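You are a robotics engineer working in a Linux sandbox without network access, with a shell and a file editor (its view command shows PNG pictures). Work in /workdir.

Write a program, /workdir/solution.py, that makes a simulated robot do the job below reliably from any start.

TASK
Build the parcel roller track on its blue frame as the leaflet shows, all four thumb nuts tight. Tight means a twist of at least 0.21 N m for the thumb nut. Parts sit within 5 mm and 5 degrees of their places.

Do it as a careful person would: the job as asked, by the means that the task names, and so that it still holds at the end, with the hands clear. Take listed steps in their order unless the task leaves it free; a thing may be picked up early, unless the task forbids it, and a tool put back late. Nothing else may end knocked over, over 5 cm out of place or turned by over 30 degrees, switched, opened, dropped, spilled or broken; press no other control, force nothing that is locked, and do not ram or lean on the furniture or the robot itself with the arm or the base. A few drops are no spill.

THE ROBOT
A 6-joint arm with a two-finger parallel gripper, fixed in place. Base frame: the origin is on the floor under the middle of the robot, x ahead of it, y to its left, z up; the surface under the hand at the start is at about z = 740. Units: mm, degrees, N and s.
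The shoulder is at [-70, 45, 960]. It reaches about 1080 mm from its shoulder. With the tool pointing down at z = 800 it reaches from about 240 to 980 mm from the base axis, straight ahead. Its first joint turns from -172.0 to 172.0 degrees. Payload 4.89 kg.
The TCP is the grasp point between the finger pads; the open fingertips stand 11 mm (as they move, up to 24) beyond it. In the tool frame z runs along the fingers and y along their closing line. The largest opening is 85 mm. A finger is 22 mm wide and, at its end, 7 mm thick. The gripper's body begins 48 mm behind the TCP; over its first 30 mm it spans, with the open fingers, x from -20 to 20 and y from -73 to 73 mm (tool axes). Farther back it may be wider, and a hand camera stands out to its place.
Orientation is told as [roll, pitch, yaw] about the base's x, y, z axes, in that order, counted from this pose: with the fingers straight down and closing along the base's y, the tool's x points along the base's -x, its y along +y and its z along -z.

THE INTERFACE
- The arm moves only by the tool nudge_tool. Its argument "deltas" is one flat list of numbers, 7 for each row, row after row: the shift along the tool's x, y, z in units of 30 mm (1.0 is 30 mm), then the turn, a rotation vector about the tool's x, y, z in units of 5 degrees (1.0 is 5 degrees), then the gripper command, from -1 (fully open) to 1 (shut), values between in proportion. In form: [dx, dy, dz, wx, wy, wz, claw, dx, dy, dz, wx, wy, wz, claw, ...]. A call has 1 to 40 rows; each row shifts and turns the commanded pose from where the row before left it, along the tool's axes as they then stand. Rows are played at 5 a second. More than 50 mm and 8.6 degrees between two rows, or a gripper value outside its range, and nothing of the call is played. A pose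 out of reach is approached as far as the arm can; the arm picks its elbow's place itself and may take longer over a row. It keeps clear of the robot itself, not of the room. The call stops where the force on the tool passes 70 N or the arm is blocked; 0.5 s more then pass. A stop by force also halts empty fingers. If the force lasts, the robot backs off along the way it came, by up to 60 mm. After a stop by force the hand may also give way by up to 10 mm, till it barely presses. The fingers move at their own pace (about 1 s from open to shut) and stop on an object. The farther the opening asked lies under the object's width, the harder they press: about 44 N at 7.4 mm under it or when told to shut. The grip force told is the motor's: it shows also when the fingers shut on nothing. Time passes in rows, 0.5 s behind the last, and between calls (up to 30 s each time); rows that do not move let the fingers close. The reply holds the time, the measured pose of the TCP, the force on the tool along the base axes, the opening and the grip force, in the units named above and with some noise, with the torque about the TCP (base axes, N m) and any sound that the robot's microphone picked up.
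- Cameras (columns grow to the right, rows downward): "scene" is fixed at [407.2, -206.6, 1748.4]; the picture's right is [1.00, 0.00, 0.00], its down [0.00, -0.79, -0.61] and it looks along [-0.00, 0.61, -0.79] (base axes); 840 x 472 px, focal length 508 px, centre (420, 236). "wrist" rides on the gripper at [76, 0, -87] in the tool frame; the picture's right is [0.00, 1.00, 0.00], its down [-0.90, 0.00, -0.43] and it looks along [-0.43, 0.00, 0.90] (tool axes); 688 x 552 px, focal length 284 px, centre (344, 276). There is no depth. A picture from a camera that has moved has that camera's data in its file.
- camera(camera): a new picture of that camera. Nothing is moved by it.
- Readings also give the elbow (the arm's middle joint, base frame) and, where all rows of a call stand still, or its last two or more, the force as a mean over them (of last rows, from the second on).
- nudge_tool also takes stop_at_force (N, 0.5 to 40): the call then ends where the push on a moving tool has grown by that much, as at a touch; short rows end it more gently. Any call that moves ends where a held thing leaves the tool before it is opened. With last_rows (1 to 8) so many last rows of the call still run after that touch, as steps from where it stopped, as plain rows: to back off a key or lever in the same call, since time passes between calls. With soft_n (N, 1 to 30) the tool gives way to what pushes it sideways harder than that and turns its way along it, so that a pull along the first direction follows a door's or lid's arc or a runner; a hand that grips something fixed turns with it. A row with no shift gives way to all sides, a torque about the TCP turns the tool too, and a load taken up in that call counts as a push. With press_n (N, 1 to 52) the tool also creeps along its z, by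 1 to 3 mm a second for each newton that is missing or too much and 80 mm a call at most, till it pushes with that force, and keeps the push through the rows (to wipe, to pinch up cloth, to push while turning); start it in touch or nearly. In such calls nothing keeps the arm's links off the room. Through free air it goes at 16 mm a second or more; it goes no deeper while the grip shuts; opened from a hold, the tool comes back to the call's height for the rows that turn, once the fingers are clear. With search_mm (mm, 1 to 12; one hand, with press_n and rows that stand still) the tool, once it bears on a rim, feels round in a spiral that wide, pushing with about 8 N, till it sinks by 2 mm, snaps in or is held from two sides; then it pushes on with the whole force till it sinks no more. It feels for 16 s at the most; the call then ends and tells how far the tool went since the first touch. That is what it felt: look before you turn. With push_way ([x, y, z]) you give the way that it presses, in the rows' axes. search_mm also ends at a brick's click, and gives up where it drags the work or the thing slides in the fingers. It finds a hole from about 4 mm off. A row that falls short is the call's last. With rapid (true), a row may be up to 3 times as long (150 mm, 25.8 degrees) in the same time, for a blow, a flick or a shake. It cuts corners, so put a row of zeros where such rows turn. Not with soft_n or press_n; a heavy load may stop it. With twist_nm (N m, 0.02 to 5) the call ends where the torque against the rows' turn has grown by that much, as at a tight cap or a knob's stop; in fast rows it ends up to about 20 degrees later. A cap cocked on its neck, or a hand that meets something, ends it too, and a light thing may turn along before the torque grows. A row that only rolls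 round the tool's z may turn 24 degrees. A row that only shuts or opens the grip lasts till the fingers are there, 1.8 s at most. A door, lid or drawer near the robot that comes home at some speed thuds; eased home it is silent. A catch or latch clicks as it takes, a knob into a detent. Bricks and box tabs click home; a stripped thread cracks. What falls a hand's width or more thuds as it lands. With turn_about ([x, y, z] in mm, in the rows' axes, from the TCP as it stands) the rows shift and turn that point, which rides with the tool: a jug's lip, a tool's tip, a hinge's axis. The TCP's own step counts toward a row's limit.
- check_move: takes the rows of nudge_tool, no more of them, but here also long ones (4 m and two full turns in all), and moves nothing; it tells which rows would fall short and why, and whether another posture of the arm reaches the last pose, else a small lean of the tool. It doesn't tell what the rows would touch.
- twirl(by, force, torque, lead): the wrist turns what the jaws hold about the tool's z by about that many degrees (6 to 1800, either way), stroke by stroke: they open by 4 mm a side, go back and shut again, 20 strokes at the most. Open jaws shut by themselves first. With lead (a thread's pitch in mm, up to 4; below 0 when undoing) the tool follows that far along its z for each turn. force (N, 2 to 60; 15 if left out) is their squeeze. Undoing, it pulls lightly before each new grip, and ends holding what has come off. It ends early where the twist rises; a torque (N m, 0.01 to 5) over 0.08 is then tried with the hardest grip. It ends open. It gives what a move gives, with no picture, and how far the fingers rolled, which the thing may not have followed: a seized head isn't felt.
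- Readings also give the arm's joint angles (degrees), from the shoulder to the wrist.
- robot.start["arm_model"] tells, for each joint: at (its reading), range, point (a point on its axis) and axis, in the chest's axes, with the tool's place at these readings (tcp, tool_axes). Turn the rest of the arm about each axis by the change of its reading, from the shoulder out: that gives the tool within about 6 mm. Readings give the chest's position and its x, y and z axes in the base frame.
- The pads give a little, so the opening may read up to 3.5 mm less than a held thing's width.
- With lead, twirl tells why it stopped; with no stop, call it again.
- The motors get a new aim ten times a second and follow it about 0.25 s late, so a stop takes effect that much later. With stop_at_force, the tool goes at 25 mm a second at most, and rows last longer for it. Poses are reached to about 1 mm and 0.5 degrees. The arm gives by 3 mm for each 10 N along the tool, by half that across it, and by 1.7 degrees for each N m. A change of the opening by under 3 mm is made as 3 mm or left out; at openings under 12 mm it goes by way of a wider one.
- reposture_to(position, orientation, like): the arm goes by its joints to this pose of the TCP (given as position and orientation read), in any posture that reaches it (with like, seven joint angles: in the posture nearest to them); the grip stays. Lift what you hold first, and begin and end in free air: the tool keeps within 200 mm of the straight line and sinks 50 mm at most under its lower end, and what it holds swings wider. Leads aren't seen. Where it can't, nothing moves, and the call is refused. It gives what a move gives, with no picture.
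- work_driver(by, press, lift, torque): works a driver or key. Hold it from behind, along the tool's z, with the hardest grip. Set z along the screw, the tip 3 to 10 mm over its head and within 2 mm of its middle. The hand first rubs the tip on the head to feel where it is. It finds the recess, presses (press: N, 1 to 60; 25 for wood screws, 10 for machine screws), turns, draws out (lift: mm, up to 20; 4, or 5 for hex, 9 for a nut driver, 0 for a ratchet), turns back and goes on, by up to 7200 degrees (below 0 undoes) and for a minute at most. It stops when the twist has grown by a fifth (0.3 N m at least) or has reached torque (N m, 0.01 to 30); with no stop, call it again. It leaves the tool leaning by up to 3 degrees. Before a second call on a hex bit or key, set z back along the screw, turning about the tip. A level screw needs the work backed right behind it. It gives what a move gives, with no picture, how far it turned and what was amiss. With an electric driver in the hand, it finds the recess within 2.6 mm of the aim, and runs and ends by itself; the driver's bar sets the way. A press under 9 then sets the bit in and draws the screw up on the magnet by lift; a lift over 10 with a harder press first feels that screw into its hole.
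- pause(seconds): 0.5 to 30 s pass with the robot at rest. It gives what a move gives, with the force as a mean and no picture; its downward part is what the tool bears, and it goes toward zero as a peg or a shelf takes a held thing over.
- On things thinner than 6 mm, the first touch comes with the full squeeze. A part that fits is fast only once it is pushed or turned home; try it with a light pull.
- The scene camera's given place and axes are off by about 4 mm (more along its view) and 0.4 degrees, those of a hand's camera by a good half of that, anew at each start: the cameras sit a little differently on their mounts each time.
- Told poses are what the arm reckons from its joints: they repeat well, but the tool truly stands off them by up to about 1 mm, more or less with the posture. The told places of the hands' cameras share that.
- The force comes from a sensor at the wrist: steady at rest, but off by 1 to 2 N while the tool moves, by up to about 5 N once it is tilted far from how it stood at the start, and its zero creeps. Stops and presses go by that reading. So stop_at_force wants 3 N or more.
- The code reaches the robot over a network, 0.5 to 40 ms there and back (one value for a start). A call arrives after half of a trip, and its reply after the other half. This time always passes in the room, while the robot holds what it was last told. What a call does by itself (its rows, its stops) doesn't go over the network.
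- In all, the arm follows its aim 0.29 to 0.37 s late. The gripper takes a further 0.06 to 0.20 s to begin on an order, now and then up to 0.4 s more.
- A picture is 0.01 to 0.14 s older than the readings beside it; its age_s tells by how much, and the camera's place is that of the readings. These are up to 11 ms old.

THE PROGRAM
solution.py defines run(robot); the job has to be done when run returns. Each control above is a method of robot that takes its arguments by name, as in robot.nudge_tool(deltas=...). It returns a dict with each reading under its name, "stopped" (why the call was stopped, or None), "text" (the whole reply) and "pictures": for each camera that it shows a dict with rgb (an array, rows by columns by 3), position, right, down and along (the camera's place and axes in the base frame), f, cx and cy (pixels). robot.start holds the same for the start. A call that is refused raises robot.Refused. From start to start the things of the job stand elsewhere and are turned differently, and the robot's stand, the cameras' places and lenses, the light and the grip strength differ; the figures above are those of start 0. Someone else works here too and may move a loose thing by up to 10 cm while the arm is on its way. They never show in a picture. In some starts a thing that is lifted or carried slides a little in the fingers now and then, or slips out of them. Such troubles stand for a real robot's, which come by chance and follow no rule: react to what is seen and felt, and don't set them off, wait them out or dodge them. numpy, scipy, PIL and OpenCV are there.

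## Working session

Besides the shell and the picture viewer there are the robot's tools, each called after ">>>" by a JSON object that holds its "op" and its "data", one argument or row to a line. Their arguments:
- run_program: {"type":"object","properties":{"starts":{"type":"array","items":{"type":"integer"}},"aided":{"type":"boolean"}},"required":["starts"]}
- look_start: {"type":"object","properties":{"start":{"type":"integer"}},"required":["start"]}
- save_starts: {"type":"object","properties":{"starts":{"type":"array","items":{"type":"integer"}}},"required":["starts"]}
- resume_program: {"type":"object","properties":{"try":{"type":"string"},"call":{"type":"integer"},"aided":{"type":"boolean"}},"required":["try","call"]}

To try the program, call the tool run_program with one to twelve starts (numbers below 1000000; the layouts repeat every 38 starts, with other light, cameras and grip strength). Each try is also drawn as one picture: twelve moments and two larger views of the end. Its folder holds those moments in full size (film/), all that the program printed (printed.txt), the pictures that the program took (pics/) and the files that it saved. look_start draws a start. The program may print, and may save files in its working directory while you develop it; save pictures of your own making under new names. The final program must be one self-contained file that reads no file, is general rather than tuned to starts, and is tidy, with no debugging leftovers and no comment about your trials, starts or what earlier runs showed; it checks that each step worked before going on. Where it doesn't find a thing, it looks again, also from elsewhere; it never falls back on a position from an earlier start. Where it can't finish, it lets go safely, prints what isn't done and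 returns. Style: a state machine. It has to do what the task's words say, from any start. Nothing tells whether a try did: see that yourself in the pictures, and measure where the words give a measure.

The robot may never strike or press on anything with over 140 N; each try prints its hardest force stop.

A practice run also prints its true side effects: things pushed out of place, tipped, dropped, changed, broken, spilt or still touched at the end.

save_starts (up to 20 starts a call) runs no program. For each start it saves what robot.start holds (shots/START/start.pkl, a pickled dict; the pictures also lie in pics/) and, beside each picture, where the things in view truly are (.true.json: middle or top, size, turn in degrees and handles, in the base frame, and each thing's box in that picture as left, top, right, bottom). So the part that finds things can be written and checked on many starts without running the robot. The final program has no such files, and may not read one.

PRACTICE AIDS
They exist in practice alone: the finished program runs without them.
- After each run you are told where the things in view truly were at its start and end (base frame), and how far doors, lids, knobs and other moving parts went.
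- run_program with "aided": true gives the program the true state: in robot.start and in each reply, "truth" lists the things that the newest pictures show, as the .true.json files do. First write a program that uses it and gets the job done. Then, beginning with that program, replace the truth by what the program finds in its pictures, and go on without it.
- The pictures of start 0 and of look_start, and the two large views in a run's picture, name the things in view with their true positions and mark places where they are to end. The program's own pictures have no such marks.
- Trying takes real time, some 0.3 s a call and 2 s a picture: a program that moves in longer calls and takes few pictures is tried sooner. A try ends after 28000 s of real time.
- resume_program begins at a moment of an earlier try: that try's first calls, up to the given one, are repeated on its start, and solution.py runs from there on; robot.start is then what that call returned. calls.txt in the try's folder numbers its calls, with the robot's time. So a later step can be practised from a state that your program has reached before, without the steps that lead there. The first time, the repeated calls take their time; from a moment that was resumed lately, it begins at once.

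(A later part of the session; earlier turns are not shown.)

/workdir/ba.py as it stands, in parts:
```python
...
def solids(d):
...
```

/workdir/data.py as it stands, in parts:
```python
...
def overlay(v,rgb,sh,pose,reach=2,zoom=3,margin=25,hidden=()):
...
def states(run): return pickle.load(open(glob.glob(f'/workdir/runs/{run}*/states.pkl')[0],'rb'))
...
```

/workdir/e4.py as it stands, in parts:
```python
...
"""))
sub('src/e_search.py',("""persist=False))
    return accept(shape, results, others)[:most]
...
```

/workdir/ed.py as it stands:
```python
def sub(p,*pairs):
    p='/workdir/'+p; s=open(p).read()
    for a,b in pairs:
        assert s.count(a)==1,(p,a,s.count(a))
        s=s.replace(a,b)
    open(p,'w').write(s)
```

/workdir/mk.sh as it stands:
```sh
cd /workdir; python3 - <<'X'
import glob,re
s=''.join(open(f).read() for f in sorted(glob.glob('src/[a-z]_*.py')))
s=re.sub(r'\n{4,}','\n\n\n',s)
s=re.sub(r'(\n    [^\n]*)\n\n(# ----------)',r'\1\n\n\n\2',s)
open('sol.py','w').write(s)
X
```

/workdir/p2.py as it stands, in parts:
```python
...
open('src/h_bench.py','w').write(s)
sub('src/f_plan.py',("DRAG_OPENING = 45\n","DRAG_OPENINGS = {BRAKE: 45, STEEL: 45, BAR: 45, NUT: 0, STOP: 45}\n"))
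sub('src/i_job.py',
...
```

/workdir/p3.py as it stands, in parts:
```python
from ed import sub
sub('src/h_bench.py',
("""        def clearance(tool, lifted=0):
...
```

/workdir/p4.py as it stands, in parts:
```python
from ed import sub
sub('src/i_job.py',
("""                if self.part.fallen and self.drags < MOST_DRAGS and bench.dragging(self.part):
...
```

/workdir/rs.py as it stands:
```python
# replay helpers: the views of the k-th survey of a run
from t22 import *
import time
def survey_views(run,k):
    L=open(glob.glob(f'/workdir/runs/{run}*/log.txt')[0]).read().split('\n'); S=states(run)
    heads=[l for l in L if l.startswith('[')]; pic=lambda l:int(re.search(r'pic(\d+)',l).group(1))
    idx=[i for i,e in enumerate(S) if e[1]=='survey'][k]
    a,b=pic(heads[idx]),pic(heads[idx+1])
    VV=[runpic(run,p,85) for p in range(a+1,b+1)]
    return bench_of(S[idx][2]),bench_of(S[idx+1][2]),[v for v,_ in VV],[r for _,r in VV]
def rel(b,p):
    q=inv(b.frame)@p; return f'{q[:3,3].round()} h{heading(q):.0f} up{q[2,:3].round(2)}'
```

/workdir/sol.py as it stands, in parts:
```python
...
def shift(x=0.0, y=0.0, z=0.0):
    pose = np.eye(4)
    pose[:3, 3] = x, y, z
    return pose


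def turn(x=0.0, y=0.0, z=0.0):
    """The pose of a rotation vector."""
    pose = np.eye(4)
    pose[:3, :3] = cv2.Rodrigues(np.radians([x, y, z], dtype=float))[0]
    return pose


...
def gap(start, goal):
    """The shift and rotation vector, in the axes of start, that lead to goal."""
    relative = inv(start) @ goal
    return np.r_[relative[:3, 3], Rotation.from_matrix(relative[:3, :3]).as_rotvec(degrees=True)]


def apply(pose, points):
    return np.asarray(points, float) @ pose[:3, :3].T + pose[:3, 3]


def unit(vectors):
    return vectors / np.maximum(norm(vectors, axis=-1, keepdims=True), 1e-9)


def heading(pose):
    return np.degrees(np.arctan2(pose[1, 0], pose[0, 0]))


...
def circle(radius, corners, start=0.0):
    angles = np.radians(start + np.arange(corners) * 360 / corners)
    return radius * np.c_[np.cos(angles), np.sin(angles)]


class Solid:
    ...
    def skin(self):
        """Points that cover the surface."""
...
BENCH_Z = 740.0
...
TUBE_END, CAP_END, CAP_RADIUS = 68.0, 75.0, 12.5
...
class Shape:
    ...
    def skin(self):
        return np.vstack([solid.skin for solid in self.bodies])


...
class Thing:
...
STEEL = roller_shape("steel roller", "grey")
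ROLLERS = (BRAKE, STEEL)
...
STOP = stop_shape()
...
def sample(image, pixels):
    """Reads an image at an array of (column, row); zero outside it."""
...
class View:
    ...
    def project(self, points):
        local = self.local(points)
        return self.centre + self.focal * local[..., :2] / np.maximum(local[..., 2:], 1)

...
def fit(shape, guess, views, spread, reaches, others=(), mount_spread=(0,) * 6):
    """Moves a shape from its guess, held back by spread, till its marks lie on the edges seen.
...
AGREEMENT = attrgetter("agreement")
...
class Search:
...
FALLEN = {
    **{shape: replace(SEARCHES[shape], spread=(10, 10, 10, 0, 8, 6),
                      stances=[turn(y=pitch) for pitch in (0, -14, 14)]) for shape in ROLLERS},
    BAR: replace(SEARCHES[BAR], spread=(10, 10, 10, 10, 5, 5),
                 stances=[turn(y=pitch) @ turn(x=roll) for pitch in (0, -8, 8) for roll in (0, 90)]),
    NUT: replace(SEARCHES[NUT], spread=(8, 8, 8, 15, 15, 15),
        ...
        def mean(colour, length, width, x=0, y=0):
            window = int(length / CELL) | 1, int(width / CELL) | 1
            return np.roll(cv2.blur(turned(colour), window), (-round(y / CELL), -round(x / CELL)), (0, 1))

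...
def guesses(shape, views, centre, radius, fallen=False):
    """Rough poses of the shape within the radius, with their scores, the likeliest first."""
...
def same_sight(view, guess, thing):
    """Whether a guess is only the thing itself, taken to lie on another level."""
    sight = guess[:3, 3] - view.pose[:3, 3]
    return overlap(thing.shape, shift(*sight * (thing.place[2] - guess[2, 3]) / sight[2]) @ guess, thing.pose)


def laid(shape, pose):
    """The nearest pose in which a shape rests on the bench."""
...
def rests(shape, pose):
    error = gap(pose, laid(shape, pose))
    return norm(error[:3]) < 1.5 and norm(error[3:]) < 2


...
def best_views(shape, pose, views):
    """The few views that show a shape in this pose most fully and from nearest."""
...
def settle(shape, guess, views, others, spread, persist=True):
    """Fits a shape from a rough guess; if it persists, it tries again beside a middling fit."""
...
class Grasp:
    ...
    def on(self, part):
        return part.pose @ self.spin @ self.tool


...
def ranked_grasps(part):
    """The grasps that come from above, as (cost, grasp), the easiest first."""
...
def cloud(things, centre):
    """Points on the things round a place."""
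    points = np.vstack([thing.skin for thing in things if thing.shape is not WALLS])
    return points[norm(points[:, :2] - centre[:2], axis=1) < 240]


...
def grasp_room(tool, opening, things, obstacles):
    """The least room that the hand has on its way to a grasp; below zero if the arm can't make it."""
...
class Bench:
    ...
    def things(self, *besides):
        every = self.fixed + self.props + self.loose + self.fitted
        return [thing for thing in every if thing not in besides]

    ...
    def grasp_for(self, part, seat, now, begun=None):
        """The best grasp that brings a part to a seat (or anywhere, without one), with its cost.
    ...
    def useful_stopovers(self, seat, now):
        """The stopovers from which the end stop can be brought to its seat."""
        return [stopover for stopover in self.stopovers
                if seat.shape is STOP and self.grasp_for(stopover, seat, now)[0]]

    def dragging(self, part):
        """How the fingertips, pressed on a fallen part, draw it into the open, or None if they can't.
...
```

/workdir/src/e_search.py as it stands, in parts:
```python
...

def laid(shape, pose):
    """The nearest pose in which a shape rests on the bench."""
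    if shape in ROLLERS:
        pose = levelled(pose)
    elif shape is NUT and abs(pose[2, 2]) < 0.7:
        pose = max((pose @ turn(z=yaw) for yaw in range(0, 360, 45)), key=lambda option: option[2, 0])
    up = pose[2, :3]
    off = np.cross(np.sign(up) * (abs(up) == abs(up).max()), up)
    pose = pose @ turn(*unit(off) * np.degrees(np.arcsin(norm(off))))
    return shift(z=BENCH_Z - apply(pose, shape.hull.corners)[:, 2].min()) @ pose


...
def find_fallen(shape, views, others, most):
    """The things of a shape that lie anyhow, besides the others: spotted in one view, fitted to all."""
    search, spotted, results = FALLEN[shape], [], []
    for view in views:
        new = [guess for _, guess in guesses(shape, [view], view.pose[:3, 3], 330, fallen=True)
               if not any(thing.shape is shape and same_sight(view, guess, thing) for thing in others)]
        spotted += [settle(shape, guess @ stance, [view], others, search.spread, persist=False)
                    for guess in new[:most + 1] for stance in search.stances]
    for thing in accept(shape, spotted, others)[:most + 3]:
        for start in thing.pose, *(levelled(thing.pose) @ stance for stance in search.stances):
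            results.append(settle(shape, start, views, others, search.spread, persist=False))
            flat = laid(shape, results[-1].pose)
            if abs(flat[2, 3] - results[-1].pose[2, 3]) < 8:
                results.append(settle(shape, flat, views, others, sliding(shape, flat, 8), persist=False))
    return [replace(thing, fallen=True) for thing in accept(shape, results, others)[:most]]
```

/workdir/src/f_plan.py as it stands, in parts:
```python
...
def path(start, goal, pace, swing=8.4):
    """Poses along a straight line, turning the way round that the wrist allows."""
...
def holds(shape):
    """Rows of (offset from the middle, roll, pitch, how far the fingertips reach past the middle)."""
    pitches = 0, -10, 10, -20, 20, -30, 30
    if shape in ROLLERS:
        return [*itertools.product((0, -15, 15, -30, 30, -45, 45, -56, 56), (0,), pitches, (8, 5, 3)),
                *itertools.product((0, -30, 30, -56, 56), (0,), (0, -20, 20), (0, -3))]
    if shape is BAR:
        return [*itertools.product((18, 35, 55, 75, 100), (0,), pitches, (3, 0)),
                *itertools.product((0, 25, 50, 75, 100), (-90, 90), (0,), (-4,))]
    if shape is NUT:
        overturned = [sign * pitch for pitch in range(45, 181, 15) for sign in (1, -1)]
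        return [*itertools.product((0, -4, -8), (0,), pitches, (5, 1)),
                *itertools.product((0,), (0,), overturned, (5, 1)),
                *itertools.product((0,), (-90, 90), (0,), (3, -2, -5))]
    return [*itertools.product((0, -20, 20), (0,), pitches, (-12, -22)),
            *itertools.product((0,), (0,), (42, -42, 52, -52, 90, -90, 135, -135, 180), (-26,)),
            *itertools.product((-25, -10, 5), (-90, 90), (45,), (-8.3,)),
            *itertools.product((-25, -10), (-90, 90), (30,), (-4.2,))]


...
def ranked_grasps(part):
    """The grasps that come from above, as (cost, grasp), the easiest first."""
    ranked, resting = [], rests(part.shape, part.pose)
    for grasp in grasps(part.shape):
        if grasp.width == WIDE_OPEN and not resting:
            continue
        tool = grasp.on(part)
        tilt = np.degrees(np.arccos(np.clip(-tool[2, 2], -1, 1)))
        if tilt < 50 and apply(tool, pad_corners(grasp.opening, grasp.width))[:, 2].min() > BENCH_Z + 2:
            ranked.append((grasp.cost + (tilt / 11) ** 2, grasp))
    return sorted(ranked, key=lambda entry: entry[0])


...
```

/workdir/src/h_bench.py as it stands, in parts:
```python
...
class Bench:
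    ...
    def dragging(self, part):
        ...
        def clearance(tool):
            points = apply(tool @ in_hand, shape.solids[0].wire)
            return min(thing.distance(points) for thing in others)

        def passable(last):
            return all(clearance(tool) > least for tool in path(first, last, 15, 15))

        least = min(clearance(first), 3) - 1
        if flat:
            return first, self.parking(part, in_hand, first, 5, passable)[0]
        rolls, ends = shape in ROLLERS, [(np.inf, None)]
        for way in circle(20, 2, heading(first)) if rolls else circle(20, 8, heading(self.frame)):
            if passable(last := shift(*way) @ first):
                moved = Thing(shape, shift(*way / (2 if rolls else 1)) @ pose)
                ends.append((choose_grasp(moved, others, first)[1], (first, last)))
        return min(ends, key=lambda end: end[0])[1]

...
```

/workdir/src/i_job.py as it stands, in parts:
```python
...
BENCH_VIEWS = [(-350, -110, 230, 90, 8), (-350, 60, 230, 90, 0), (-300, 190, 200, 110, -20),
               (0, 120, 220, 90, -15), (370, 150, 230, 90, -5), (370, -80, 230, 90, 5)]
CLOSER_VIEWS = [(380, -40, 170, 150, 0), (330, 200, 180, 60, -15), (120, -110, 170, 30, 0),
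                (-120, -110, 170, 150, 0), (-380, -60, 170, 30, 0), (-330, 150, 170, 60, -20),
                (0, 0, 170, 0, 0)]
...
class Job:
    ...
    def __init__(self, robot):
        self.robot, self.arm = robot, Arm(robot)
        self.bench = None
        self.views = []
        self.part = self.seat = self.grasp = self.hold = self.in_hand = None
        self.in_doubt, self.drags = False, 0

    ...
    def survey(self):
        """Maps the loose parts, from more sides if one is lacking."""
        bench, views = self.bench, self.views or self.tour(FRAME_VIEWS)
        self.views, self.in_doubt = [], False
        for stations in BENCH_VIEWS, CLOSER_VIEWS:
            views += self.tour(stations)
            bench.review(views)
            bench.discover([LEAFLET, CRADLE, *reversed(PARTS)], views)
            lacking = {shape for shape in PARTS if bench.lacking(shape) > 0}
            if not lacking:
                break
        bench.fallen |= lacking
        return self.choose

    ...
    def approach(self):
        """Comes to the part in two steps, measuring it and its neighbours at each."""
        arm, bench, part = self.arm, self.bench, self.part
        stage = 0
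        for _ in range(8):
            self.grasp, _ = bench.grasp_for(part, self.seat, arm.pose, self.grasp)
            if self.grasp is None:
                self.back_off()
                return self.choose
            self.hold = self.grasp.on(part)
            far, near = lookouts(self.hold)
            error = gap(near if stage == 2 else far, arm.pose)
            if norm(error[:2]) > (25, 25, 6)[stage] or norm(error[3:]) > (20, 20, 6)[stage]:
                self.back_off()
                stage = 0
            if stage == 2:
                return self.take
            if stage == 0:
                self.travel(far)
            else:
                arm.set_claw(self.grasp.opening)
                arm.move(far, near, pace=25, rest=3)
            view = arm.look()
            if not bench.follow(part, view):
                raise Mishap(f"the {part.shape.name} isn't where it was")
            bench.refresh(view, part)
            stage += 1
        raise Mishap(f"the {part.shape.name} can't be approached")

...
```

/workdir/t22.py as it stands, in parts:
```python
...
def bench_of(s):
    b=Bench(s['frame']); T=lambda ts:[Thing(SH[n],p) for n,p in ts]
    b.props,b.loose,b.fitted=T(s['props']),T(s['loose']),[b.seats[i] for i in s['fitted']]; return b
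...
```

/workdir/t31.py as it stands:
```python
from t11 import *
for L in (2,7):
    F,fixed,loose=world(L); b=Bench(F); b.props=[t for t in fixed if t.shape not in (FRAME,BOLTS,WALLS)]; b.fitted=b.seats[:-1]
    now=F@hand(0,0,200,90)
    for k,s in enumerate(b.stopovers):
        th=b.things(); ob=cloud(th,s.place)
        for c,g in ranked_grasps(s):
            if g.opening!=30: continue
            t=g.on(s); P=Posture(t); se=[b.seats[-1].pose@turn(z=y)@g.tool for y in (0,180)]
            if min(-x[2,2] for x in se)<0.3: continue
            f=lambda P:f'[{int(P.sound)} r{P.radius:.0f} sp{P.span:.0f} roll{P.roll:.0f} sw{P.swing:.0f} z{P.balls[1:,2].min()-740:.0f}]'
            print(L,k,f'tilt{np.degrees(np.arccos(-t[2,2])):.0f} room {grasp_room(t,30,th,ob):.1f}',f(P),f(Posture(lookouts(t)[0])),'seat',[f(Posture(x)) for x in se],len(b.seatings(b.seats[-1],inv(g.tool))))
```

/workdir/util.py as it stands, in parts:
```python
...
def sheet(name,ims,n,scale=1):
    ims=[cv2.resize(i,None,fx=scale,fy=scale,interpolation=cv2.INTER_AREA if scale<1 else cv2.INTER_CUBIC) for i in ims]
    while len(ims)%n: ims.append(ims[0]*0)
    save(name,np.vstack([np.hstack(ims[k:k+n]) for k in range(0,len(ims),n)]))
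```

```bash
cd /workdir; for s in 203 206 211 212; do echo "== $s"; grep -v '^      #\|feel touch\|in hand\|in_seat' runs/044_start$s/log.txt | cut -c1-130 | tail -$([ $s = 206 ] && echo 48 || echo 32) | head -$([ $s = 206 ] && echo 36 || echo 22); done
```

```text
== 203
[583s #300 pic107 cpu184] carry steel roller [-400.  225.   49.]
carry: the arm stopped on its way: DROP: the held thing left the tool
[587s #301 pic107 cpu184] recover steel roller [-400.  225.   49.]
[588s #302 pic107 cpu184] survey steel roller [-400.  225.   49.]
      review steel roller [ 0.   -0.23 -0.   -0.    0.   -0.05] agree 0.02 0.03/461
[662s #338 pic125 cpu236] choose steel roller [-400.  225.   49.]
[662s #338 pic125 cpu241] approach steel roller [-40. 124.  14.]
      follow steel roller True [ 0.44  0.12 -0.02 -0.   -0.    0.01] agree 0.93/150
      follow steel roller True [-0.22 -0.17 -0.04  0.   -0.01 -0.01] agree 0.77/154
[701s #342 pic127 cpu257] take steel roller [-40. 124.  14.]
[712s #346 pic127 cpu257] lift steel roller [-40. 124.  14.]
[715s #349 pic128 cpu257] carry steel roller [-40. 123.  48.]
[720s #350 pic128 cpu257] set_in steel roller [-40. 123.  48.]
[726s #356 pic130 cpu257] check steel roller [46. -0. 58.]
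[727s #358 pic131 cpu257] choose steel roller [46. -0. 58.]
choose: no steel roller can be taken
[727s #358 pic131 cpu258] recover guide bar [284.  -4.   9.]
[727s #358 pic131 cpu258] survey guide bar [284.  -4.   9.]
[805s #394 pic149 cpu322] choose guide bar [284.  -4.   9.]
choose: no steel roller can be taken
[805s #394 pic149 cpu322] recover guide bar [284.  -4.   9.]
[805s #394 pic149 cpu322] survey guide bar [284.  -4.   9.]
== 206
      follow thumb nut True [-1.54  0.16  1.44 -1.19  0.94 -2.93] agree 0.87/62
approach: the thumb nut can't be approached
[780s #443 pic151 cpu147] recover thumb nut [-21.  49.  55.]
[780s #443 pic151 cpu147] survey thumb nut [-21.  49.  55.]
      review thumb nut [ 1.61 -0.44 -2.86  0.04 -1.27  0.31] agree 0.60 0.60/256
[814s #465 pic162 cpu148] choose thumb nut [-20.  49.  52.]
[814s #465 pic162 cpu151] approach thumb nut [-20.  49.  52.]
      follow thumb nut True [-0.12 -0.76  4.39  0.05  0.96  3.81] agree 0.89/62
      follow thumb nut True [ 1.75 -1.06 -3.79 -0.66  1.33  1.98] agree 0.97/58
[826s #469 pic164 cpu152] take thumb nut [-22.  50.  51.]
[832s #473 pic164 cpu152] lift thumb nut [-22.  50.  51.]
[836s #476 pic165 cpu152] park thumb nut [-21.  49.  85.]
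[846s #481 pic165 cpu153] choose thumb nut [140. 160.  10.]
[846s #481 pic165 cpu154] approach thumb nut [140. 160.  10.]
      follow thumb nut True [ 0.31  0.53  0.   -0.   -0.   -0.65] agree 1.00/62
      follow thumb nut True [-0.12  0.05  0.   -0.    0.   -0.5 ] agree 0.95/62
[853s #485 pic167 cpu155] take thumb nut [140. 161.  10.]
[860s #489 pic167 cpu155] lift thumb nut [140. 161.  10.]
[863s #492 pic168 cpu155] carry thumb nut [140. 161.  45.]
[867s #493 pic168 cpu155] set_in thumb nut [140. 161.  45.]
[871s #498 pic170 cpu155] start_thread thumb nut [-114.  -88.   95.]
[879s #501 pic170 cpu155] tighten thumb nut [-114.  -88.   95.]
[880s #502 pic170 cpu155] check thumb nut [-114.  -88.   95.]
[881s #503 pic170 cpu155] choose thumb nut [-114.  -88.   95.]
[881s #503 pic170 cpu157] approach thumb nut [  57. -124.    9.]
      follow thumb nut True [-0.01  0.05  0.   -0.    0.   -0.39] agree 0.95/62
      follow thumb nut True [-0.08 -0.05  0.01  0.   -0.   -0.03] agree 0.97/62
[888s #507 pic172 cpu157] take thumb nut [  57. -124.    9.]
[895s #511 pic172 cpu157] lift thumb nut [  57. -124.    9.]
[898s #514 pic173 cpu157] park thumb nut [  58. -123.   45.]
park: the arm stopped on its way: stopped in row 4: the held thing left the tool; the commanded pose is now the measured one
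[902s #516 pic173 cpu158] recover thumb nut [  58. -123.   45.]
[904s #518 pic173 cpu158] survey thumb nut [  58. -123.   45.]
      review thumb nut [ 0.  0.  0.  0. -0. -0.] agree 0.00 0.00/230
[963s #554 pic191 cpu168] choose thumb nut [  58. -123.   45.]
choose: no thumb nut can be taken
== 211
      follow thumb nut True [-0.06  0.22  0.   -0.    0.   -1.41] agree 0.97/63
      follow thumb nut True [ 0.06 -0.07  0.01  0.    0.   -0.68] agree 1.00/66
[1124s #676 pic221 cpu172] take thumb nut [ 472. -185.    9.]
[1130s #680 pic221 cpu172] lift thumb nut [ 472. -185.    9.]
[1134s #683 pic222 cpu172] park thumb nut [ 472. -185.   44.]
[1164s #688 pic222 cpu193] choose thumb nut [ 340. -100.    9.]
[1164s #688 pic222 cpu193] approach thumb nut [ 340. -100.    9.]
      follow thumb nut True [-0.19  0.37  0.    0.    0.   -0.44] agree 0.98/62
      follow thumb nut True [-0.06  0.17  0.01  0.    0.   -0.6 ] agree 1.00/62
[1169s #692 pic224 cpu194] take thumb nut [340. -99.   9.]
[1175s #696 pic224 cpu194] lift thumb nut [340. -99.   9.]
[1178s #699 pic225 cpu194] carry thumb nut [340. -99.  44.]
[1184s #700 pic225 cpu194] set_in thumb nut [340. -99.  44.]
[1188s #705 pic227 cpu194] start_thread thumb nut [114. -88.  95.]
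[1194s #708 pic227 cpu194] tighten thumb nut [114. -88.  95.]
[1196s #709 pic227 cpu194] check thumb nut [114. -88.  95.]
[1197s #710 pic227 cpu194] choose thumb nut [114. -88.  95.]
[1197s #710 pic227 cpu195] approach end stop [351.  43.  50.]
      follow end stop True [-2.27  0.29  0.   -0.    0.   -0.21] agree 0.85/137
      follow end stop True [ 1.   -0.26  0.   -0.    0.    0.1 ] agree 0.92/133
[1202s #714 pic229 cpu195] take end stop [351.  44.  50.]
[1208s #718 pic229 cpu195] lift end stop [351.  44.  50.]
== 212
[1287s #728 pic254 cpu222] approach end stop [256.  83.   5.]
      follow end stop True [-0.27  0.03 -0.37 -0.   -0.23 -0.  ] agree 0.99/146
      follow end stop True [ 0.03  0.29 -0.4  -0.   -0.   -0.01] agree 0.78/146
[1308s #733 pic256 cpu223] choose end stop [256.  82.   4.]
[1308s #733 pic256 cpu223] drag end stop [256.  82.   4.]
[1317s #737 pic256 cpu223] survey end stop [256.  82.   4.]
[1350s #759 pic267 cpu224] choose end stop [258.  81.   4.]
[1350s #759 pic267 cpu224] drag end stop [258.  81.   4.]
[1359s #763 pic267 cpu225] survey end stop [258.  81.   4.]
[1393s #785 pic278 cpu226] choose end stop [259.  81.   4.]
[1393s #785 pic278 cpu226] drag end stop [259.  81.   4.]
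[1402s #789 pic278 cpu226] survey end stop [259.  81.   4.]
[1436s #811 pic289 cpu228] choose end stop [260.  80.   4.]
[1436s #811 pic289 cpu228] drag end stop [260.  80.   4.]
[1445s #815 pic289 cpu228] survey end stop [260.  80.   4.]
[1478s #837 pic300 cpu229] choose end stop [260.  80.   4.]
[1478s #837 pic300 cpu229] drag end stop [260.  80.   4.]
[1486s #841 pic300 cpu229] survey end stop [260.  80.   4.]
[1520s #863 pic311 cpu230] choose end stop [261.  80.   4.]
choose: no end stop can be taken
[1520s #863 pic311 cpu231] recover end stop [261.  80.   4.]
[1520s #863 pic311 cpu231] survey end stop [261.  80.   4.]
```

```bash
cd /workdir; cat > t41.py <<'EOF'
from rs import *
S=states('044_start203'); n,name,s=[e for e in S if e[1]=='choose'][-1]; b=bench_of(s)
print([(p.shape.name[:5],rel(b,p.pose)) for p in b.loose+b.props]); print('true',apply(inv(b.frame),[419,694,777]).round(), -31-heading(b.frame))
k=sum(e[1]=='survey' for e in S)-1
b0,b1,V,R=survey_views('044_start203',k)
pose=shift(419,694,777)@turn(z=-31)
ims=[overlay(v,r,STEEL,pose,zoom=2,margin=70) for v,r in zip(V,R) if v in best_views(STEEL,pose,V)]
sheet('s.png',pad(ims,520,700),4)
n,name,s=[e for e in states('044_start212') if e[1]=='drag'][-1]; b=bench_of(s); p=b.loose[s['part']]
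print(rel(b,p.pose),[(t.shape.name,rel(b,t.pose)) for t in b.props]); d=b.dragging(p); print([rel(b,x) for x in d])
print(len(b.useful_stopovers(b.seats[-1],s['arm']['aim'])))
EOF
python3 t41.py;  grep -A3 'drag end' runs/044_start212/log.txt | tail -8 | cut -c1-200; tail -22 runs/044_start211/log.txt | cut -c1-150 | grep -v '      #'
```

```text
[('end s', '[393. -45.  51.] h76 up[-0. -0.  1.]'), ('thumb', '[ 99. 160.   9.] h-179 up[-0.  0.  1.]'), ('thumb', '[ 128. -166.    9.] h56 up[-0. -0.  1.]'), ('thumb', '[ 274. -202.    9.] h51 up[-0. -0.  1.]'), ('thumb', '[ 386. -164.   10.] h68 up[-0. -0.  1.]'), ('guide', '[238.  13.   9.] h88 up[-0. -0.  1.]'), ('guide', '[284.  -4.   9.] h90 up[ 0. -0.  1.]'), ('leafl', '[ 57. 206.   0.] h-3 up[ 0. -0.  1.]'), ('cradl', '[-357.  -28.    0.] h87 up[-0. -0.  1.]'), ('slott', '[392. -45.   1.] h76 up[-0. -0.  1.]')]
true [-169.  145.   37.] 14.07617124545763
[260.  80.   4.] h75 up[ 0. -1.  0.] [('leaflet', '[ 64. 224.   1.] h8 up[0. 0. 1.]'), ('cradle', '[-347.  -49.    1.] h84 up[ 0. -0.  1.]'), ('slotted block', '[403. 121.   1.] h114 up[ 0. -0.  1.]')]
['[260.  80.  31.] h-105 up[-0.  0. -1.]', '[260.  80.  31.] h-105 up[-0.  0. -1.]']
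2
      #813 nudge_tool {'stop_at_force': 5} rows=10 z=768.6 F=[1.5, -0.3, 1.8] T=[0.09, 0.19, -0.01] w=45.2 stopped in row 10: touch
      feel touch=True left=2.8 before [-0.27  0.38  0.54 -0.02 -0.01  0.03] after [-0.5   0.16 -2.82 -0.13 -0.01  0.04]
      #814 nudge_tool {'press_n': 10} rows=1 z=768.8 F=[1.0, 1.3, 5.5] T=[0.06, 0.2, 0.0] w=45.2 
--
[1478s #837 pic300 cpu229] drag end stop [260.  80.   4.]
      #839 nudge_tool {'stop_at_force': 5} rows=10 z=769.0 F=[1.0, -0.3, 1.5] T=[0.09, 0.17, -0.01] w=45.2 stopped in row 10: touch
      feel touch=True left=3.2 before [ 0.03  0.43  0.02  0.17  0.03 -0.17] after [ 0.32  0.24 -3.17  0.11  0.04 -0.21]
      #840 nudge_tool {'press_n': 10} rows=1 z=768.9 F=[0.2, -0.9, 5.3] T=[0.15, 0.2, 0.03] w=45.6 
[1196s #709 pic227 cpu194] check thumb nut [114. -88.  95.]
[1197s #710 pic227 cpu194] choose thumb nut [114. -88.  95.]
[1197s #710 pic227 cpu195] approach end stop [351.  43.  50.]
      follow end stop True [-2.27  0.29  0.   -0.    0.   -0.21] agree 0.85/137
      follow end stop True [ 1.   -0.26  0.   -0.    0.    0.1 ] agree 0.92/133
[1202s #714 pic229 cpu195] take end stop [351.  44.  50.]
      feel touch=False left=0.2 before [ 0.44 -0.26 -0.3  -0.35 -0.02  0.07] after [ 0.6   0.04 -0.23 -0.44 -0.03  0.09]
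[1208s #718 pic229 cpu195] lift end stop [351.  44.  50.]
      feel touch=False left=0.3 before [ 0.33  0.05 -0.09  0.15  0.18 -0.43] after [ 0.2  -0.1  -0.29  0.15  0.18 -0.43]
      pic230 in hand True [ 0.41  0.1   0.    0.42 -0.09 -0.13] agree 0.94/84 w=8.0 F=[0.3, -0.1, -2.1]
[1211s #721 pic230 cpu195] carry end stop [351.  44.  85.]
carry: the arm stopped on its way: DROP: the held thing left the tool
[1214s #722 pic230 cpu195] recover end stop [351.  44.  85.]
[1215s #723 pic230 cpu195] survey end stop [351.  44.  85.]
      review end stop [ 0.  0.  0.  0.  0. -0.] agree 0.00 0.00/255
      fallen end stop [294.  38.   8.] -93 up [-0.01  1.   -0.1 ] agree 0.98
[1250s #745 pic241 cpu210] choose end stop [351.  44.  85.]
[1250s #745 pic241 cpu210] finish end stop [294.  38.   8.]
Not fitted: end stop
END sim 1267s real 1307s cpu 210 calls 747 pics 242
```

View /workdir/v/s.png

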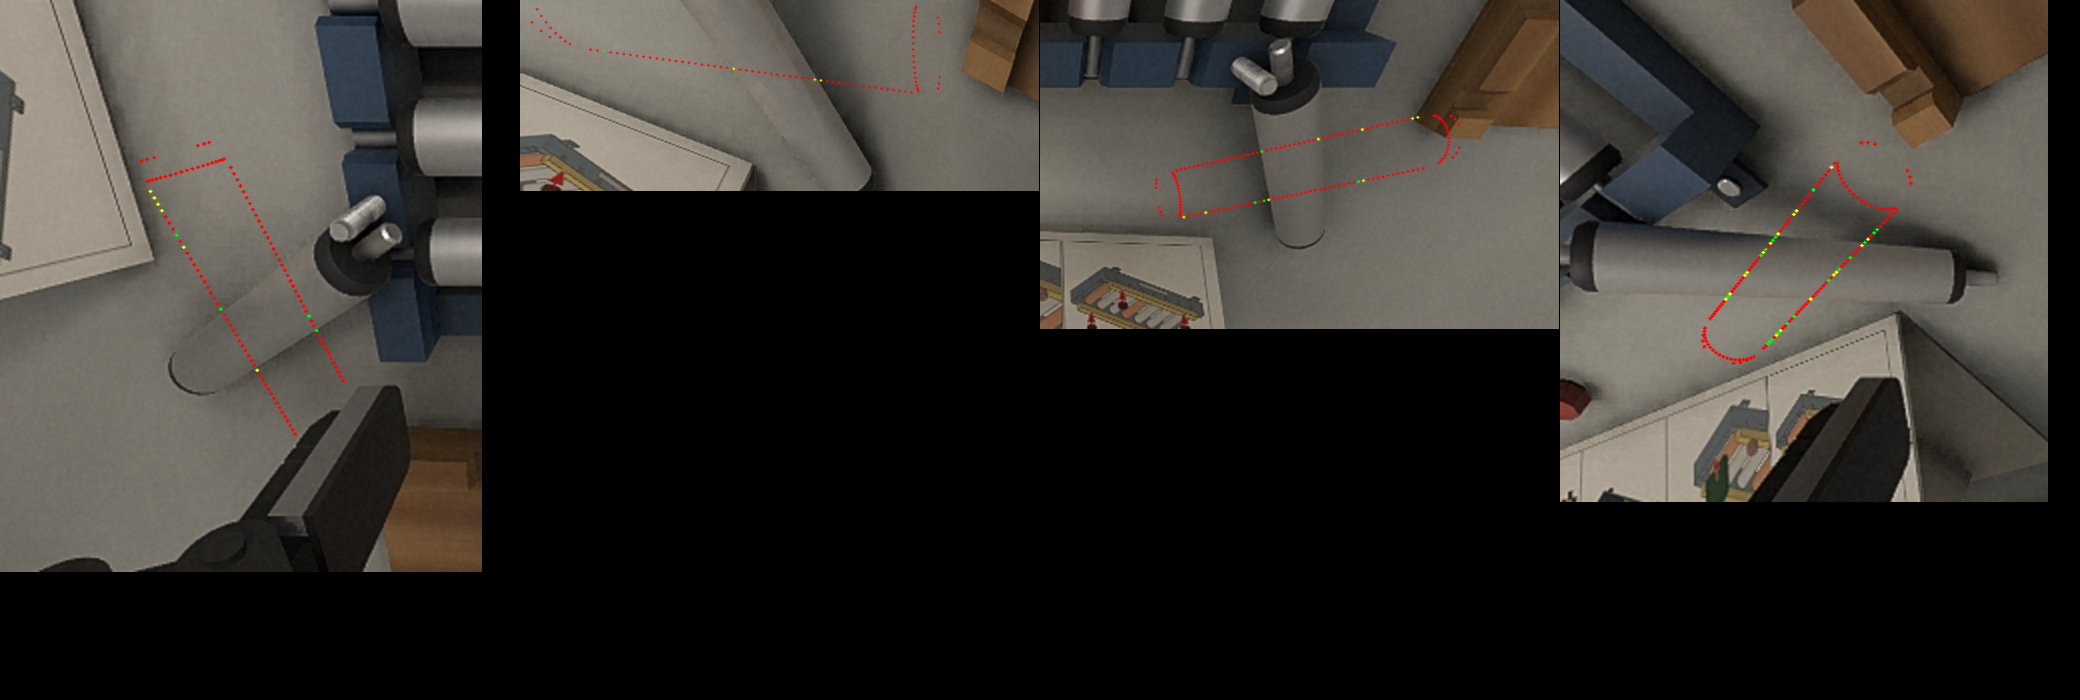

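```bash
cd /workdir; cat > t42.py <<'EOF'
from rs import *
S=states('044_start203'); k=sum(e[1]=='survey' for e in S)-1
b0,b,V,R=survey_views('044_start203',k); o=b.things()
true=max((settle(STEEL,shift(419,694,777)@turn(z=59)@turn(y=p),V,o,FALLEN[STEEL].spread) for p in (-17,17)),key=AGREEMENT); print(rel(b,true.pose),true.agreement,true.marks)
ims=[]
for i,(v,r) in enumerate(zip(V,R)):
    shown=sample(v.clear,v.project(apply(true.pose,STEEL.solids[0].wire))).mean()
    if shown<.5: continue
    G=[(s,g) for s,g in guesses(STEEL,[v],v.pose[:3,3],330,fallen=True) if not any(t.shape is STEEL and same_sight(v,g,t) for t in o)]
    f=fit(STEEL,true.pose,[v],(.01,)*6,(2,),o)
    print(i,f'shown {shown:.2f} dist {norm(v.pose[:2,3]-true.pose[:2,3]):.0f} agree {f.agreement:.2f}/{f.marks}',[(round(float(s),2),rel(b,g)[:22]) for s,g in G[:4]])
    ims.append(overlay(v,r,STEEL,true.pose,zoom=1,margin=70))
sheet('s.png',pad(ims,400,450),4)
EOF
python3 t42.py
```

```text
[-171.  146.   38.] h112 up[-0.28  0.04  0.96] 0.1828497262844072 533
0 shown 0.65 dist 256 agree 0.12/91 [(0.4, '[95.  4. 18.] h97 up[-'), (0.24, '[ 59. 116.  86.] h61 u'), (0.19, '[-11. 189.  40.] h165 '), (0.17, '[-17. 209.  18.] h161 ')]
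3 shown 1.00 dist 185 agree 0.09/153 [(0.24, '[-58. 199.  18.] h177 '), (0.21, '[-81. 222.  18.] h153 '), (0.2, '[-65. 181.  40.] h177 '), (0.19, '[-75. 202.  40.] h153 ')]
6 shown 0.78 dist 240 agree 0.16/99 [(0.4, '[-124.   51.   63.] h-'), (0.33, '[-78.  66.  18.] h-179'), (0.29, '[-245.   45.   86.] h9'), (0.28, '[-215.   96.   18.] h9')]
7 shown 0.55 dist 106 agree 0.09/83 [(0.36, '[-142.  258.   63.] h6'), (0.26, '[-51. 345.  18.] h69 u'), (0.2, '[-534.  158.   18.] h8'), (0.18, '[-113.  297.   18.] h6')]
8 shown 1.00 dist 209 agree 0.08/149 [(0.25, '[-61. 321.  18.] h89 u'), (0.22, '[ 42. 268.  86.] h45 u'), (0.21, '[-67. 204.  40.] h157 '), (0.18, '[154. 130.  86.] h61 u')]
16 shown 1.00 dist 224 agree 0.34/146 [(0.39, '[-258.   90.   63.] h9'), (0.37, '[-196.  128.   63.] h1'), (0.36, '[-241.   99.   40.] h9'), (0.31, '[-171.  135.   18.] h1')]
```

View /workdir/v/s.png

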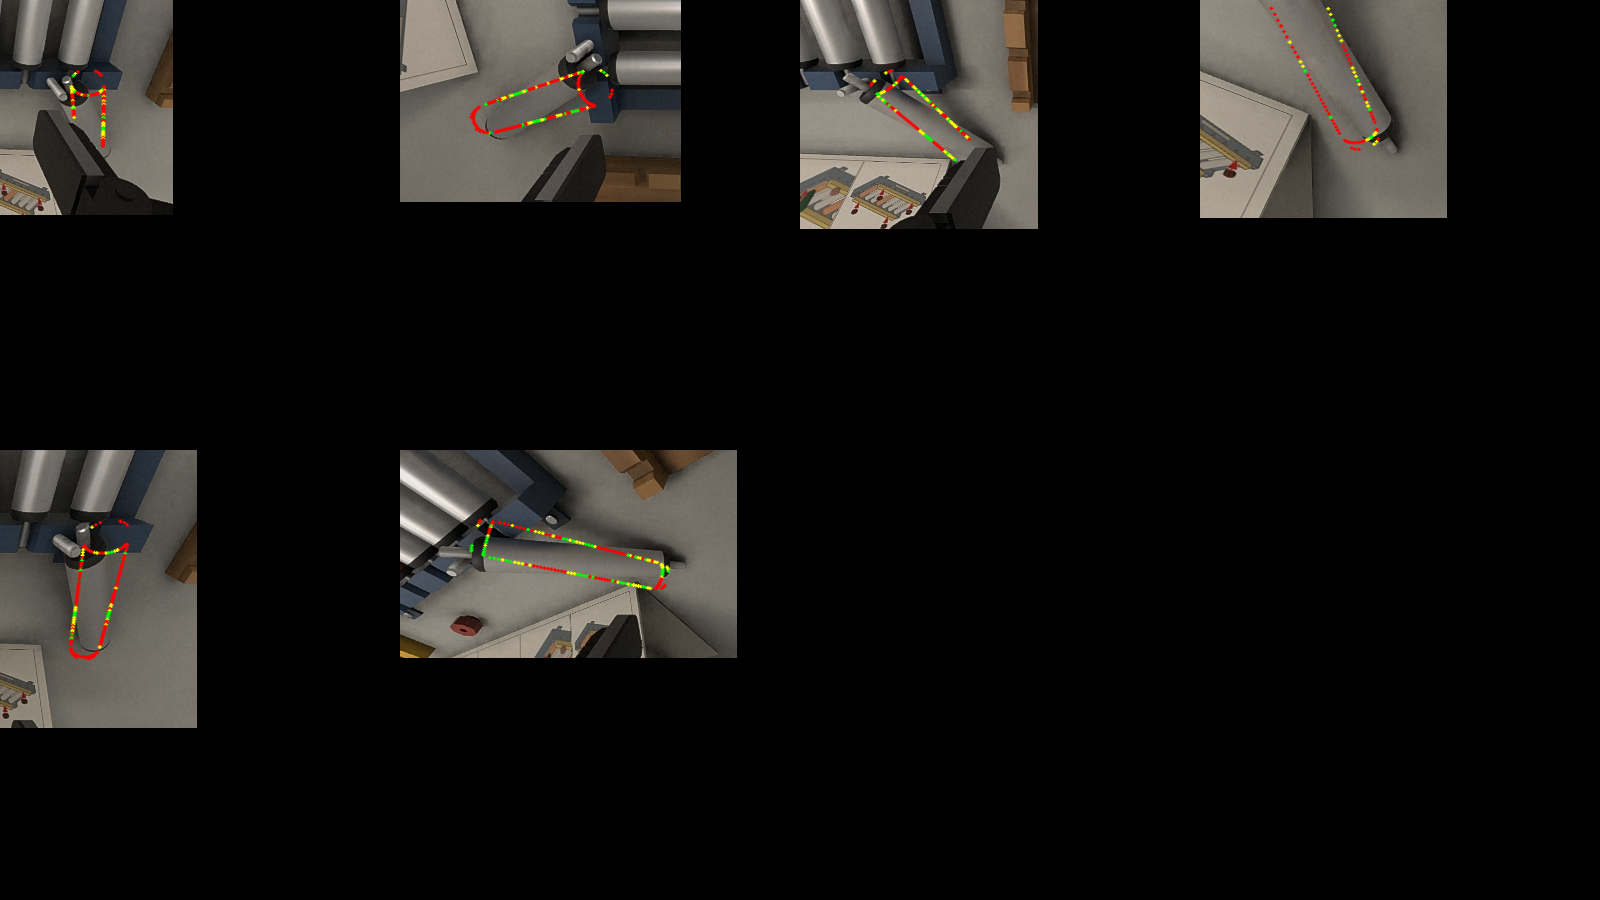

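```bash
cd /workdir; cat > t42.py <<'EOF'
from rs import *
S=states('044_start203'); k=sum(e[1]=='survey' for e in S)-1
b0,b,V,R=survey_views('044_start203',k); o=b.things(); sp=FALLEN[STEEL].spread
true=max((settle(STEEL,shift(419,694,777)@turn(z=h)@turn(y=p),V,o,sp) for p in (-20,20) for h in (59,65,70,75,80)),key=AGREEMENT); print(rel(b,true.pose),true.agreement,true.marks)
for i,(v,r) in enumerate(zip(V,R)):
    shown=sample(v.clear,v.project(apply(true.pose,STEEL.solids[0].wire))).mean()
    if shown<.5: continue
    G=[(s,g) for s,g in guesses(STEEL,[v],v.pose[:3,3],330,fallen=True) if not any(t.shape is STEEL and same_sight(v,g,t) for t in o)]
    f=fit(STEEL,true.pose,[v],(.3,)*6,(2,2),o)
    print(i,f'shown {shown:.2f} agree {f.agreement:.2f}/{f.marks}',len(G))
    for j,(s,g) in enumerate(G):
        if same_sight(v,g,Thing(STEEL,true.pose)) or norm(g[:2,3]-true.pose[:2,3])<40:
            print('   ',j,round(float(s),2),rel(b,g)[:26],[f'{settle(STEEL,g@turn(y=p),[v],o,sp,persist=False).agreement:.2f}' for p in (-25,-14,0,14,25)])
EOF
python3 t42.py
```

```text
[-169.  147.   36.] h125 up[-0.34  0.    0.94] 0.863372479872247 532
0 shown 0.66 agree 0.84/75 11
3 shown 1.00 agree 0.84/149 7
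6 shown 0.77 agree 0.90/109 22
    7 0.23 [-147.  141.   18.] h157 u ['0.60', '0.54', '0.15', '0.16', '0.11']
    20 0.16 [-161.  125.   40.] h153 u ['0.15', '0.59', '0.14', '0.23', '0.17']
7 shown 0.56 agree 0.87/83 8
8 shown 1.00 agree 0.87/151 12
16 shown 1.00 agree 0.92/149 17
    1 0.37 [-196.  128.   63.] h141 u ['0.19', '0.23', '0.42', '0.37', '0.23']
    3 0.31 [-171.  135.   18.] h133 u ['0.14', '0.19', '0.42', '0.32', '0.33']
    5 0.3 [-199.  172.   63.] h-163  ['0.11', '0.17', '0.19', '0.16', '0.15']
    15 0.16 [-192.  158.   86.] h-175  ['0.32', '0.38', '0.15', '0.18', '0.24']
```

```bash
cd /workdir; sed -i 's/for L in (2,7)/for L in (1,2,21,23)/' t31.py; python3 t31.py | cut -c1-220 | grep -v 'roll-1[7-9]\|roll1[7-9]' | awk 'NR%1==0' | head -40; cat > t43.py <<'EOF'
from rs import *
n,name,s=[e for e in states('044_start212') if e[1]=='drag'][-1]; b=bench_of(s); p=b.loose[s['part']]; now=s['arm']['aim']
print(rests(STOP,p.pose),gap(p.pose,laid(STOP,p.pose)).round(2),b.grasp_for(p,None,now)[1])
q=Thing(STOP,laid(STOP,p.pose)); o=b.things(p); ob=cloud(o,p.place)
for P in p,q: print([(round(c,1),round(grasp_room(g.on(P),g.opening,o,ob),1)) for c,g in ranked_grasps(P)])
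EOF
python3 t43.py; grep -B12 "can't be approached" runs/044_start206/log.txt | cut -c1-140
```

```text
1 1 tilt38 room -inf [1 r299 sp188 roll-11 sw-17 z232] [1 r272 sp202 roll-13 sw-19 z349] seat ['[1 r706 sp638 roll-4 sw-9 z235]', '[0 r250 sp161 roll169 sw-20 z157]'] 1
1 1 tilt48 room -inf [0 r263 sp162 roll-11 sw-19 z185] [0 r230 sp140 roll-13 sw-22 z296] seat ['[1 r671 sp595 roll-4 sw-9 z272]', '[0 r284 sp175 roll169 sw-18 z206]'] 1
2 1 tilt38 room -inf [0 r250 sp129 roll-27 sw-33 z238] [0 r222 sp164 roll-31 sw-38 z356] seat ['[1 r660 sp592 roll-7 sw-12 z235]', '[0 r200 sp92 roll150 sw-43 z166]'] 1
2 1 tilt48 room -inf [0 r213 sp93 roll-29 sw-40 z193] [0 r178 sp97 roll-38 sw-49 z310] seat ['[1 r626 sp549 roll-9 sw-13 z272]', '[0 r234 sp112 roll152 sw-35 z213]'] 1
21 0 tilt38 room 12.0 [1 r804 sp720 roll151 sw-80 z292] [1 r830 sp774 roll152 sw-79 z409] seat ['[1 r850 sp776 roll-22 sw-78 z235]', '[0 r467 sp362 roll128 sw-109 z186]'] 0
21 0 tilt38 room 12.0 [1 r804 sp720 roll-29 sw-80 z292] [1 r830 sp774 roll-28 sw-79 z409] seat ['[0 r467 sp362 roll-52 sw-109 z186]', '[1 r850 sp776 roll158 sw-78 z235]'] 0
21 0 tilt48 room -inf [1 r838 sp761 roll156 sw-78 z258] [0 r869 sp815 roll157 sw-77 z368] seat ['[1 r818 sp736 roll-27 sw-79 z272]', '[1 r491 sp381 roll128 sw-105 z231]'] 1
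21 0 tilt48 room -inf [1 r838 sp761 roll-24 sw-78 z258] [0 r869 sp815 roll-23 sw-77 z368] seat ['[1 r491 sp381 roll-52 sw-105 z231]', '[1 r818 sp736 roll153 sw-79 z272]'] 1
21 1 tilt38 room -inf [1 r502 sp393 roll-52 sw-103 z255] [0 r482 sp400 roll-55 sw-106 z373] seat ['[1 r850 sp776 roll-22 sw-78 z235]', '[0 r467 sp362 roll128 sw-109 z186]'] 0
21 1 tilt38 room -inf [1 r502 sp393 roll128 sw-103 z255] [0 r482 sp400 roll125 sw-106 z373] seat ['[0 r467 sp362 roll-52 sw-109 z186]', '[1 r850 sp776 roll158 sw-78 z235]'] 0
21 1 tilt48 room -inf [0 r476 sp368 roll-52 sw-107 z212] [0 r453 sp358 roll-57 sw-111 z328] seat ['[1 r818 sp736 roll-27 sw-79 z272]', '[1 r491 sp381 roll128 sw-105 z231]'] 1
21 1 tilt48 room -inf [0 r476 sp368 roll128 sw-107 z212] [0 r453 sp358 roll123 sw-111 z328] seat ['[1 r491 sp381 roll-52 sw-105 z231]', '[1 r818 sp736 roll153 sw-79 z272]'] 1
True [ 0.   -0.65  0.   -0.02 -0.    0.  ] inf
[]
[(np.float64(14.8), np.float64(12.0)), (np.float64(14.8), -inf), (np.float64(17.1), np.float64(12.0)), (np.float64(17.1), np.float64(1.2)), (np.float64(23.1), -inf), (np.float64(23.1), -inf), (np.float64(23.4), -inf), (np.float64(23.4), -inf), (np.float64(25.7), -inf), (np.float64(25.7), -inf)]
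      review thumb nut [ 0.  0.  0. -0. -0.  0.] agree 0.00 0.00/248
      fallen thumb nut [-19.  50.  49.] -149 up [-0.76  0.24  0.6 ] agree 0.67
[744s #424 pic143 cpu140] choose thumb nut [  0. 140.  45.]
[744s #424 pic143 cpu142] approach thumb nut [-19.  50.  49.]
      follow thumb nut True [-2.04  0.83  6.15  0.88 -0.45  6.7 ] agree 0.87/62
      follow thumb nut True [-2.59  2.26  0.76 -1.16 -0.71 -0.84] agree 0.81/62
      follow thumb nut True [ 2.8  -0.6  -1.38 -0.73 -7.2   6.04] agree 0.73/62
      follow thumb nut True [-2.58  0.7   0.58  2.48  3.28 -7.86] agree 0.89/65
      follow thumb nut True [ 2.24 -0.9  -1.56 -1.44 -0.7   5.82] agree 0.81/62
      follow thumb nut True [-1.59  0.55  1.53  0.89  1.39 -5.99] agree 0.86/64
      follow thumb nut True [ 2.12 -0.54 -2.13 -0.59 -1.25  6.02] agree 0.74/62
      follow thumb nut True [-1.54  0.16  1.44 -1.19  0.94 -2.93] agree 0.87/62
approach: the thumb nut can't be approached
```

```bash
cd /workdir; cat > p5.py <<'EOF'
from ed import sub
sub('src/f_plan.py',
("""    return [*itertools.product((0, -20, 20), (0,), pitches, (-12, -22)),
            *itertools.product((0,), (0,), (42, -42, 52, -52, 90, -90, 135, -135, 180), (-26,)),
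""","""    slanted = [sign * pitch for pitch in (42, 47, 52, 60, 66, 90, 135, 180) for sign in (1, -1)]
    return [*itertools.product((0, -20, 20), (0,), pitches, (-12, -22)),
            *itertools.product((0,), (0,), slanted, (-26,)),
"""),
("""    ranked, resting = [], rests(part.shape, part.pose)
""","""    ranked, resting = [], rests(part.shape, part.pose)
    floor = min(BENCH_Z, part.skin[:, 2].min())
"""),
("[:, 2].min() > BENCH_Z + 2:","[:, 2].min() > floor + 2:"))
sub('src/i_job.py',
("""            error = gap(near if stage == 2 else far, arm.pose)
            if norm(error[:2]) > (25, 25, 6)[stage] or norm(error[3:]) > (20, 20, 6)[stage]:
""","""            error = gap(near if stage == 2 else far, arm.pose)
            if max(norm(error[:2]), norm(error[3:])) > (22 if stage < 2 else 12 if part.fallen else 6):
"""),
("""        for stations in BENCH_VIEWS, CLOSER_VIEWS:
""","""        swivel = next(self.swivels)
        closer = [(x, y, z, yaw + swivel, pitch) for x, y, z, yaw, pitch in CLOSER_VIEWS]
        for stations in BENCH_VIEWS, closer:
"""),
("        self.views = []\n        self.part","        self.views, self.swivels = [], itertools.cycle((0, 40, -40))\n        self.part"))
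sub('src/h_bench.py',
("""            return all(clearance(tool) > least for tool in path(first, last, 15, 15))
""","""            way = path(first, last, 15, 15)
            return len(way) > 1 and all(clearance(tool) > least for tool in way)
"""),
("""        for way in circle(20, 2, heading(first)) if rolls else circle(20, 8, heading(self.frame)):
            if passable(last := shift(*way) @ first):
                moved = Thing(shape, shift(*way / (2 if rolls else 1)) @ pose)
""","""        for move in circle(20, 2, heading(first)) if rolls else circle(20, 8, heading(self.frame)):
            if passable(last := shift(*move) @ first):
                moved = Thing(shape, shift(*move / (2 if rolls else 1)) @ pose)
"""))
sub('src/e_search.py',
("""def laid(shape, pose):
""","""def sloped(guess, view, angle):
    \"\"\"A long part's pose swung toward the camera by an angle, and moved till it looks as before.\"\"\"
    eye = view.pose[:3, 3]
    rays = unit(apply(guess, [(-CAP_END, 0, 0), (CAP_END, 0, 0)]) - eye)
    axis = apply(turn(*angle * unit(np.cross(*rays))), guess[:3, 0])
    depths = np.linalg.lstsq(rays.T * (-1, 1), 2 * CAP_END * axis, rcond=None)[0]
    yaw, pitch = np.degrees([np.arctan2(axis[1], axis[0]), -np.arcsin(axis[2])])
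    return shift(*eye + depths @ rays / 2) @ turn(z=yaw) @ turn(y=pitch)


def laid(shape, pose):
"""),
("""        spotted += [settle(shape, guess @ stance, [view], others, search.spread, persist=False)
                    for guess in new[:most + 1] for stance in search.stances]
""","""        starts = [guess @ stance for guess in new[:most + 1] for stance in search.stances]
        if shape in ROLLERS:
            starts += [sloped(guess, view, angle) for guess in new[:most + 3] for angle in (-26, -13, 13, 26)]
        spotted += [settle(shape, start, [view], others, search.spread, persist=False) for start in starts]
"""))
EOF
python3 p5.py; sh mk.sh; python3 lint.py; python3 t30.py | tail -2 | sed 's/cannot unpack non-iterable NoneType object//g' | cut -c1-1200; cat > t44.py <<'EOF'
from rs import *
S=states('044_start203'); k=sum(e[1]=='survey' for e in S)-1
b0,b,V,R=survey_views('044_start203',k); o=b.things(); sp=FALLEN[STEEL].spread
for i in (6,16):
    v=V[i]; G=[(s,g) for s,g in guesses(STEEL,[v],v.pose[:3,3],330,fallen=True) if not any(t.shape is STEEL and same_sight(v,g,t) for t in o)]
    for j in ((7,20) if i==6 else (1,3)):
        print(i,j,[(rel(b,sloped(G[j][1],v,a))[:32],f'{settle(STEEL,sloped(G[j][1],v,a),[v],o,sp,persist=False).agreement:.2f}') for a in (-26,-13,13,26)])
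t=time.time(); print([rel(b,x.pose) for x in find_fallen(STEEL,V,o,1)],time.time()-t)
EOF
python3 t44.py
```

```text
1 gggggggggg | 2 (21,0,0s)  [91. -0.] gggdggggg- | 3  [138.  -5.] (38,0,0s) Y-YYYYYdYY | 5 (33,0,0s)  [91.  3.] YYdYYYY-YY | 6  [325.  44.] (26,-6,0s) YY-YYYYYdY | 7 (23,-0,0s) YYYYYYgYdY | 8  [ 93. -16.] YYYYY-YYYY | 9  [88.  3.] YYYYYYYYY- | 10  [188. -87.]  [74. -5.] YYY-Y-YYYY | 11  [66. 11.] Y-YYYYYYYY | 13  [ 68. -11.] YYYY-YYYYY | 14  [ 81. -20.] (28,-0,0s) YY-YYYdYYY | 19  [94. -7.] (257,16,1s)  [ 97. -25.] (305,-0,2s) -YYYYYd-Yd | 21  [76. 11.]  [150.  47.] YY-g-YYYYg | 23 (6,-16,0s) gggggggdgg | 25  [74. -8.] YYYYY-YYYY | 26 (44,-0,1s)  [96. 14.] YdYYYYYYY- | 28  [52.  3.] YY-YYYYYYY | 29 (26,-0,0s) YYYYYdYYYY
{'Y': 321, 'g': 30, 'd': 11, '-': 18}
6 7 [('[-144.  151.    4.] h141 up[-0.3', '0.28'), ('[-140.  150.    3.] h149 up[-0.1', '0.27'), ('[-165.  124.   48.] h165 up[0.18', '0.32'), ('[-192.  100.   93.] h173 up[0.35', '0.31')]
6 20 [('[-161.  133.   31.] h137 up[-0.3', '0.21'), ('[-156.  133.   28.] h145 up[-0.1', '0.16'), ('[-175.  110.   66.] h161 up[0.18', '0.38'), ('[-199.   89.  105.] h169 up[0.35', '0.31')]
16 1 [('[-188.  140.   48.] h122 up[-0.3', '0.92'), ('[-187.  136.   51.] h132 up[-0.1', '0.45'), ('[-215.  116.   83.] h150 up[0.16', '0.34'), ('[-241.  102.  111.] h160 up[0.31', '0.29')]
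16 3 [('[-169.  143.   11.] h114 up[-0.3', '0.33'), ('[-165.  141.    9.] h124 up[-0.1', '0.42'), ('[-188.  125.   38.] h142 up[0.16', '0.30'), ('[-214.  112.   68.] h152 up[0.32', '0.39')]
['[-169.  147.   36.] h125 up[-0.34  0.    0.94]'] 46.54767823219299
```

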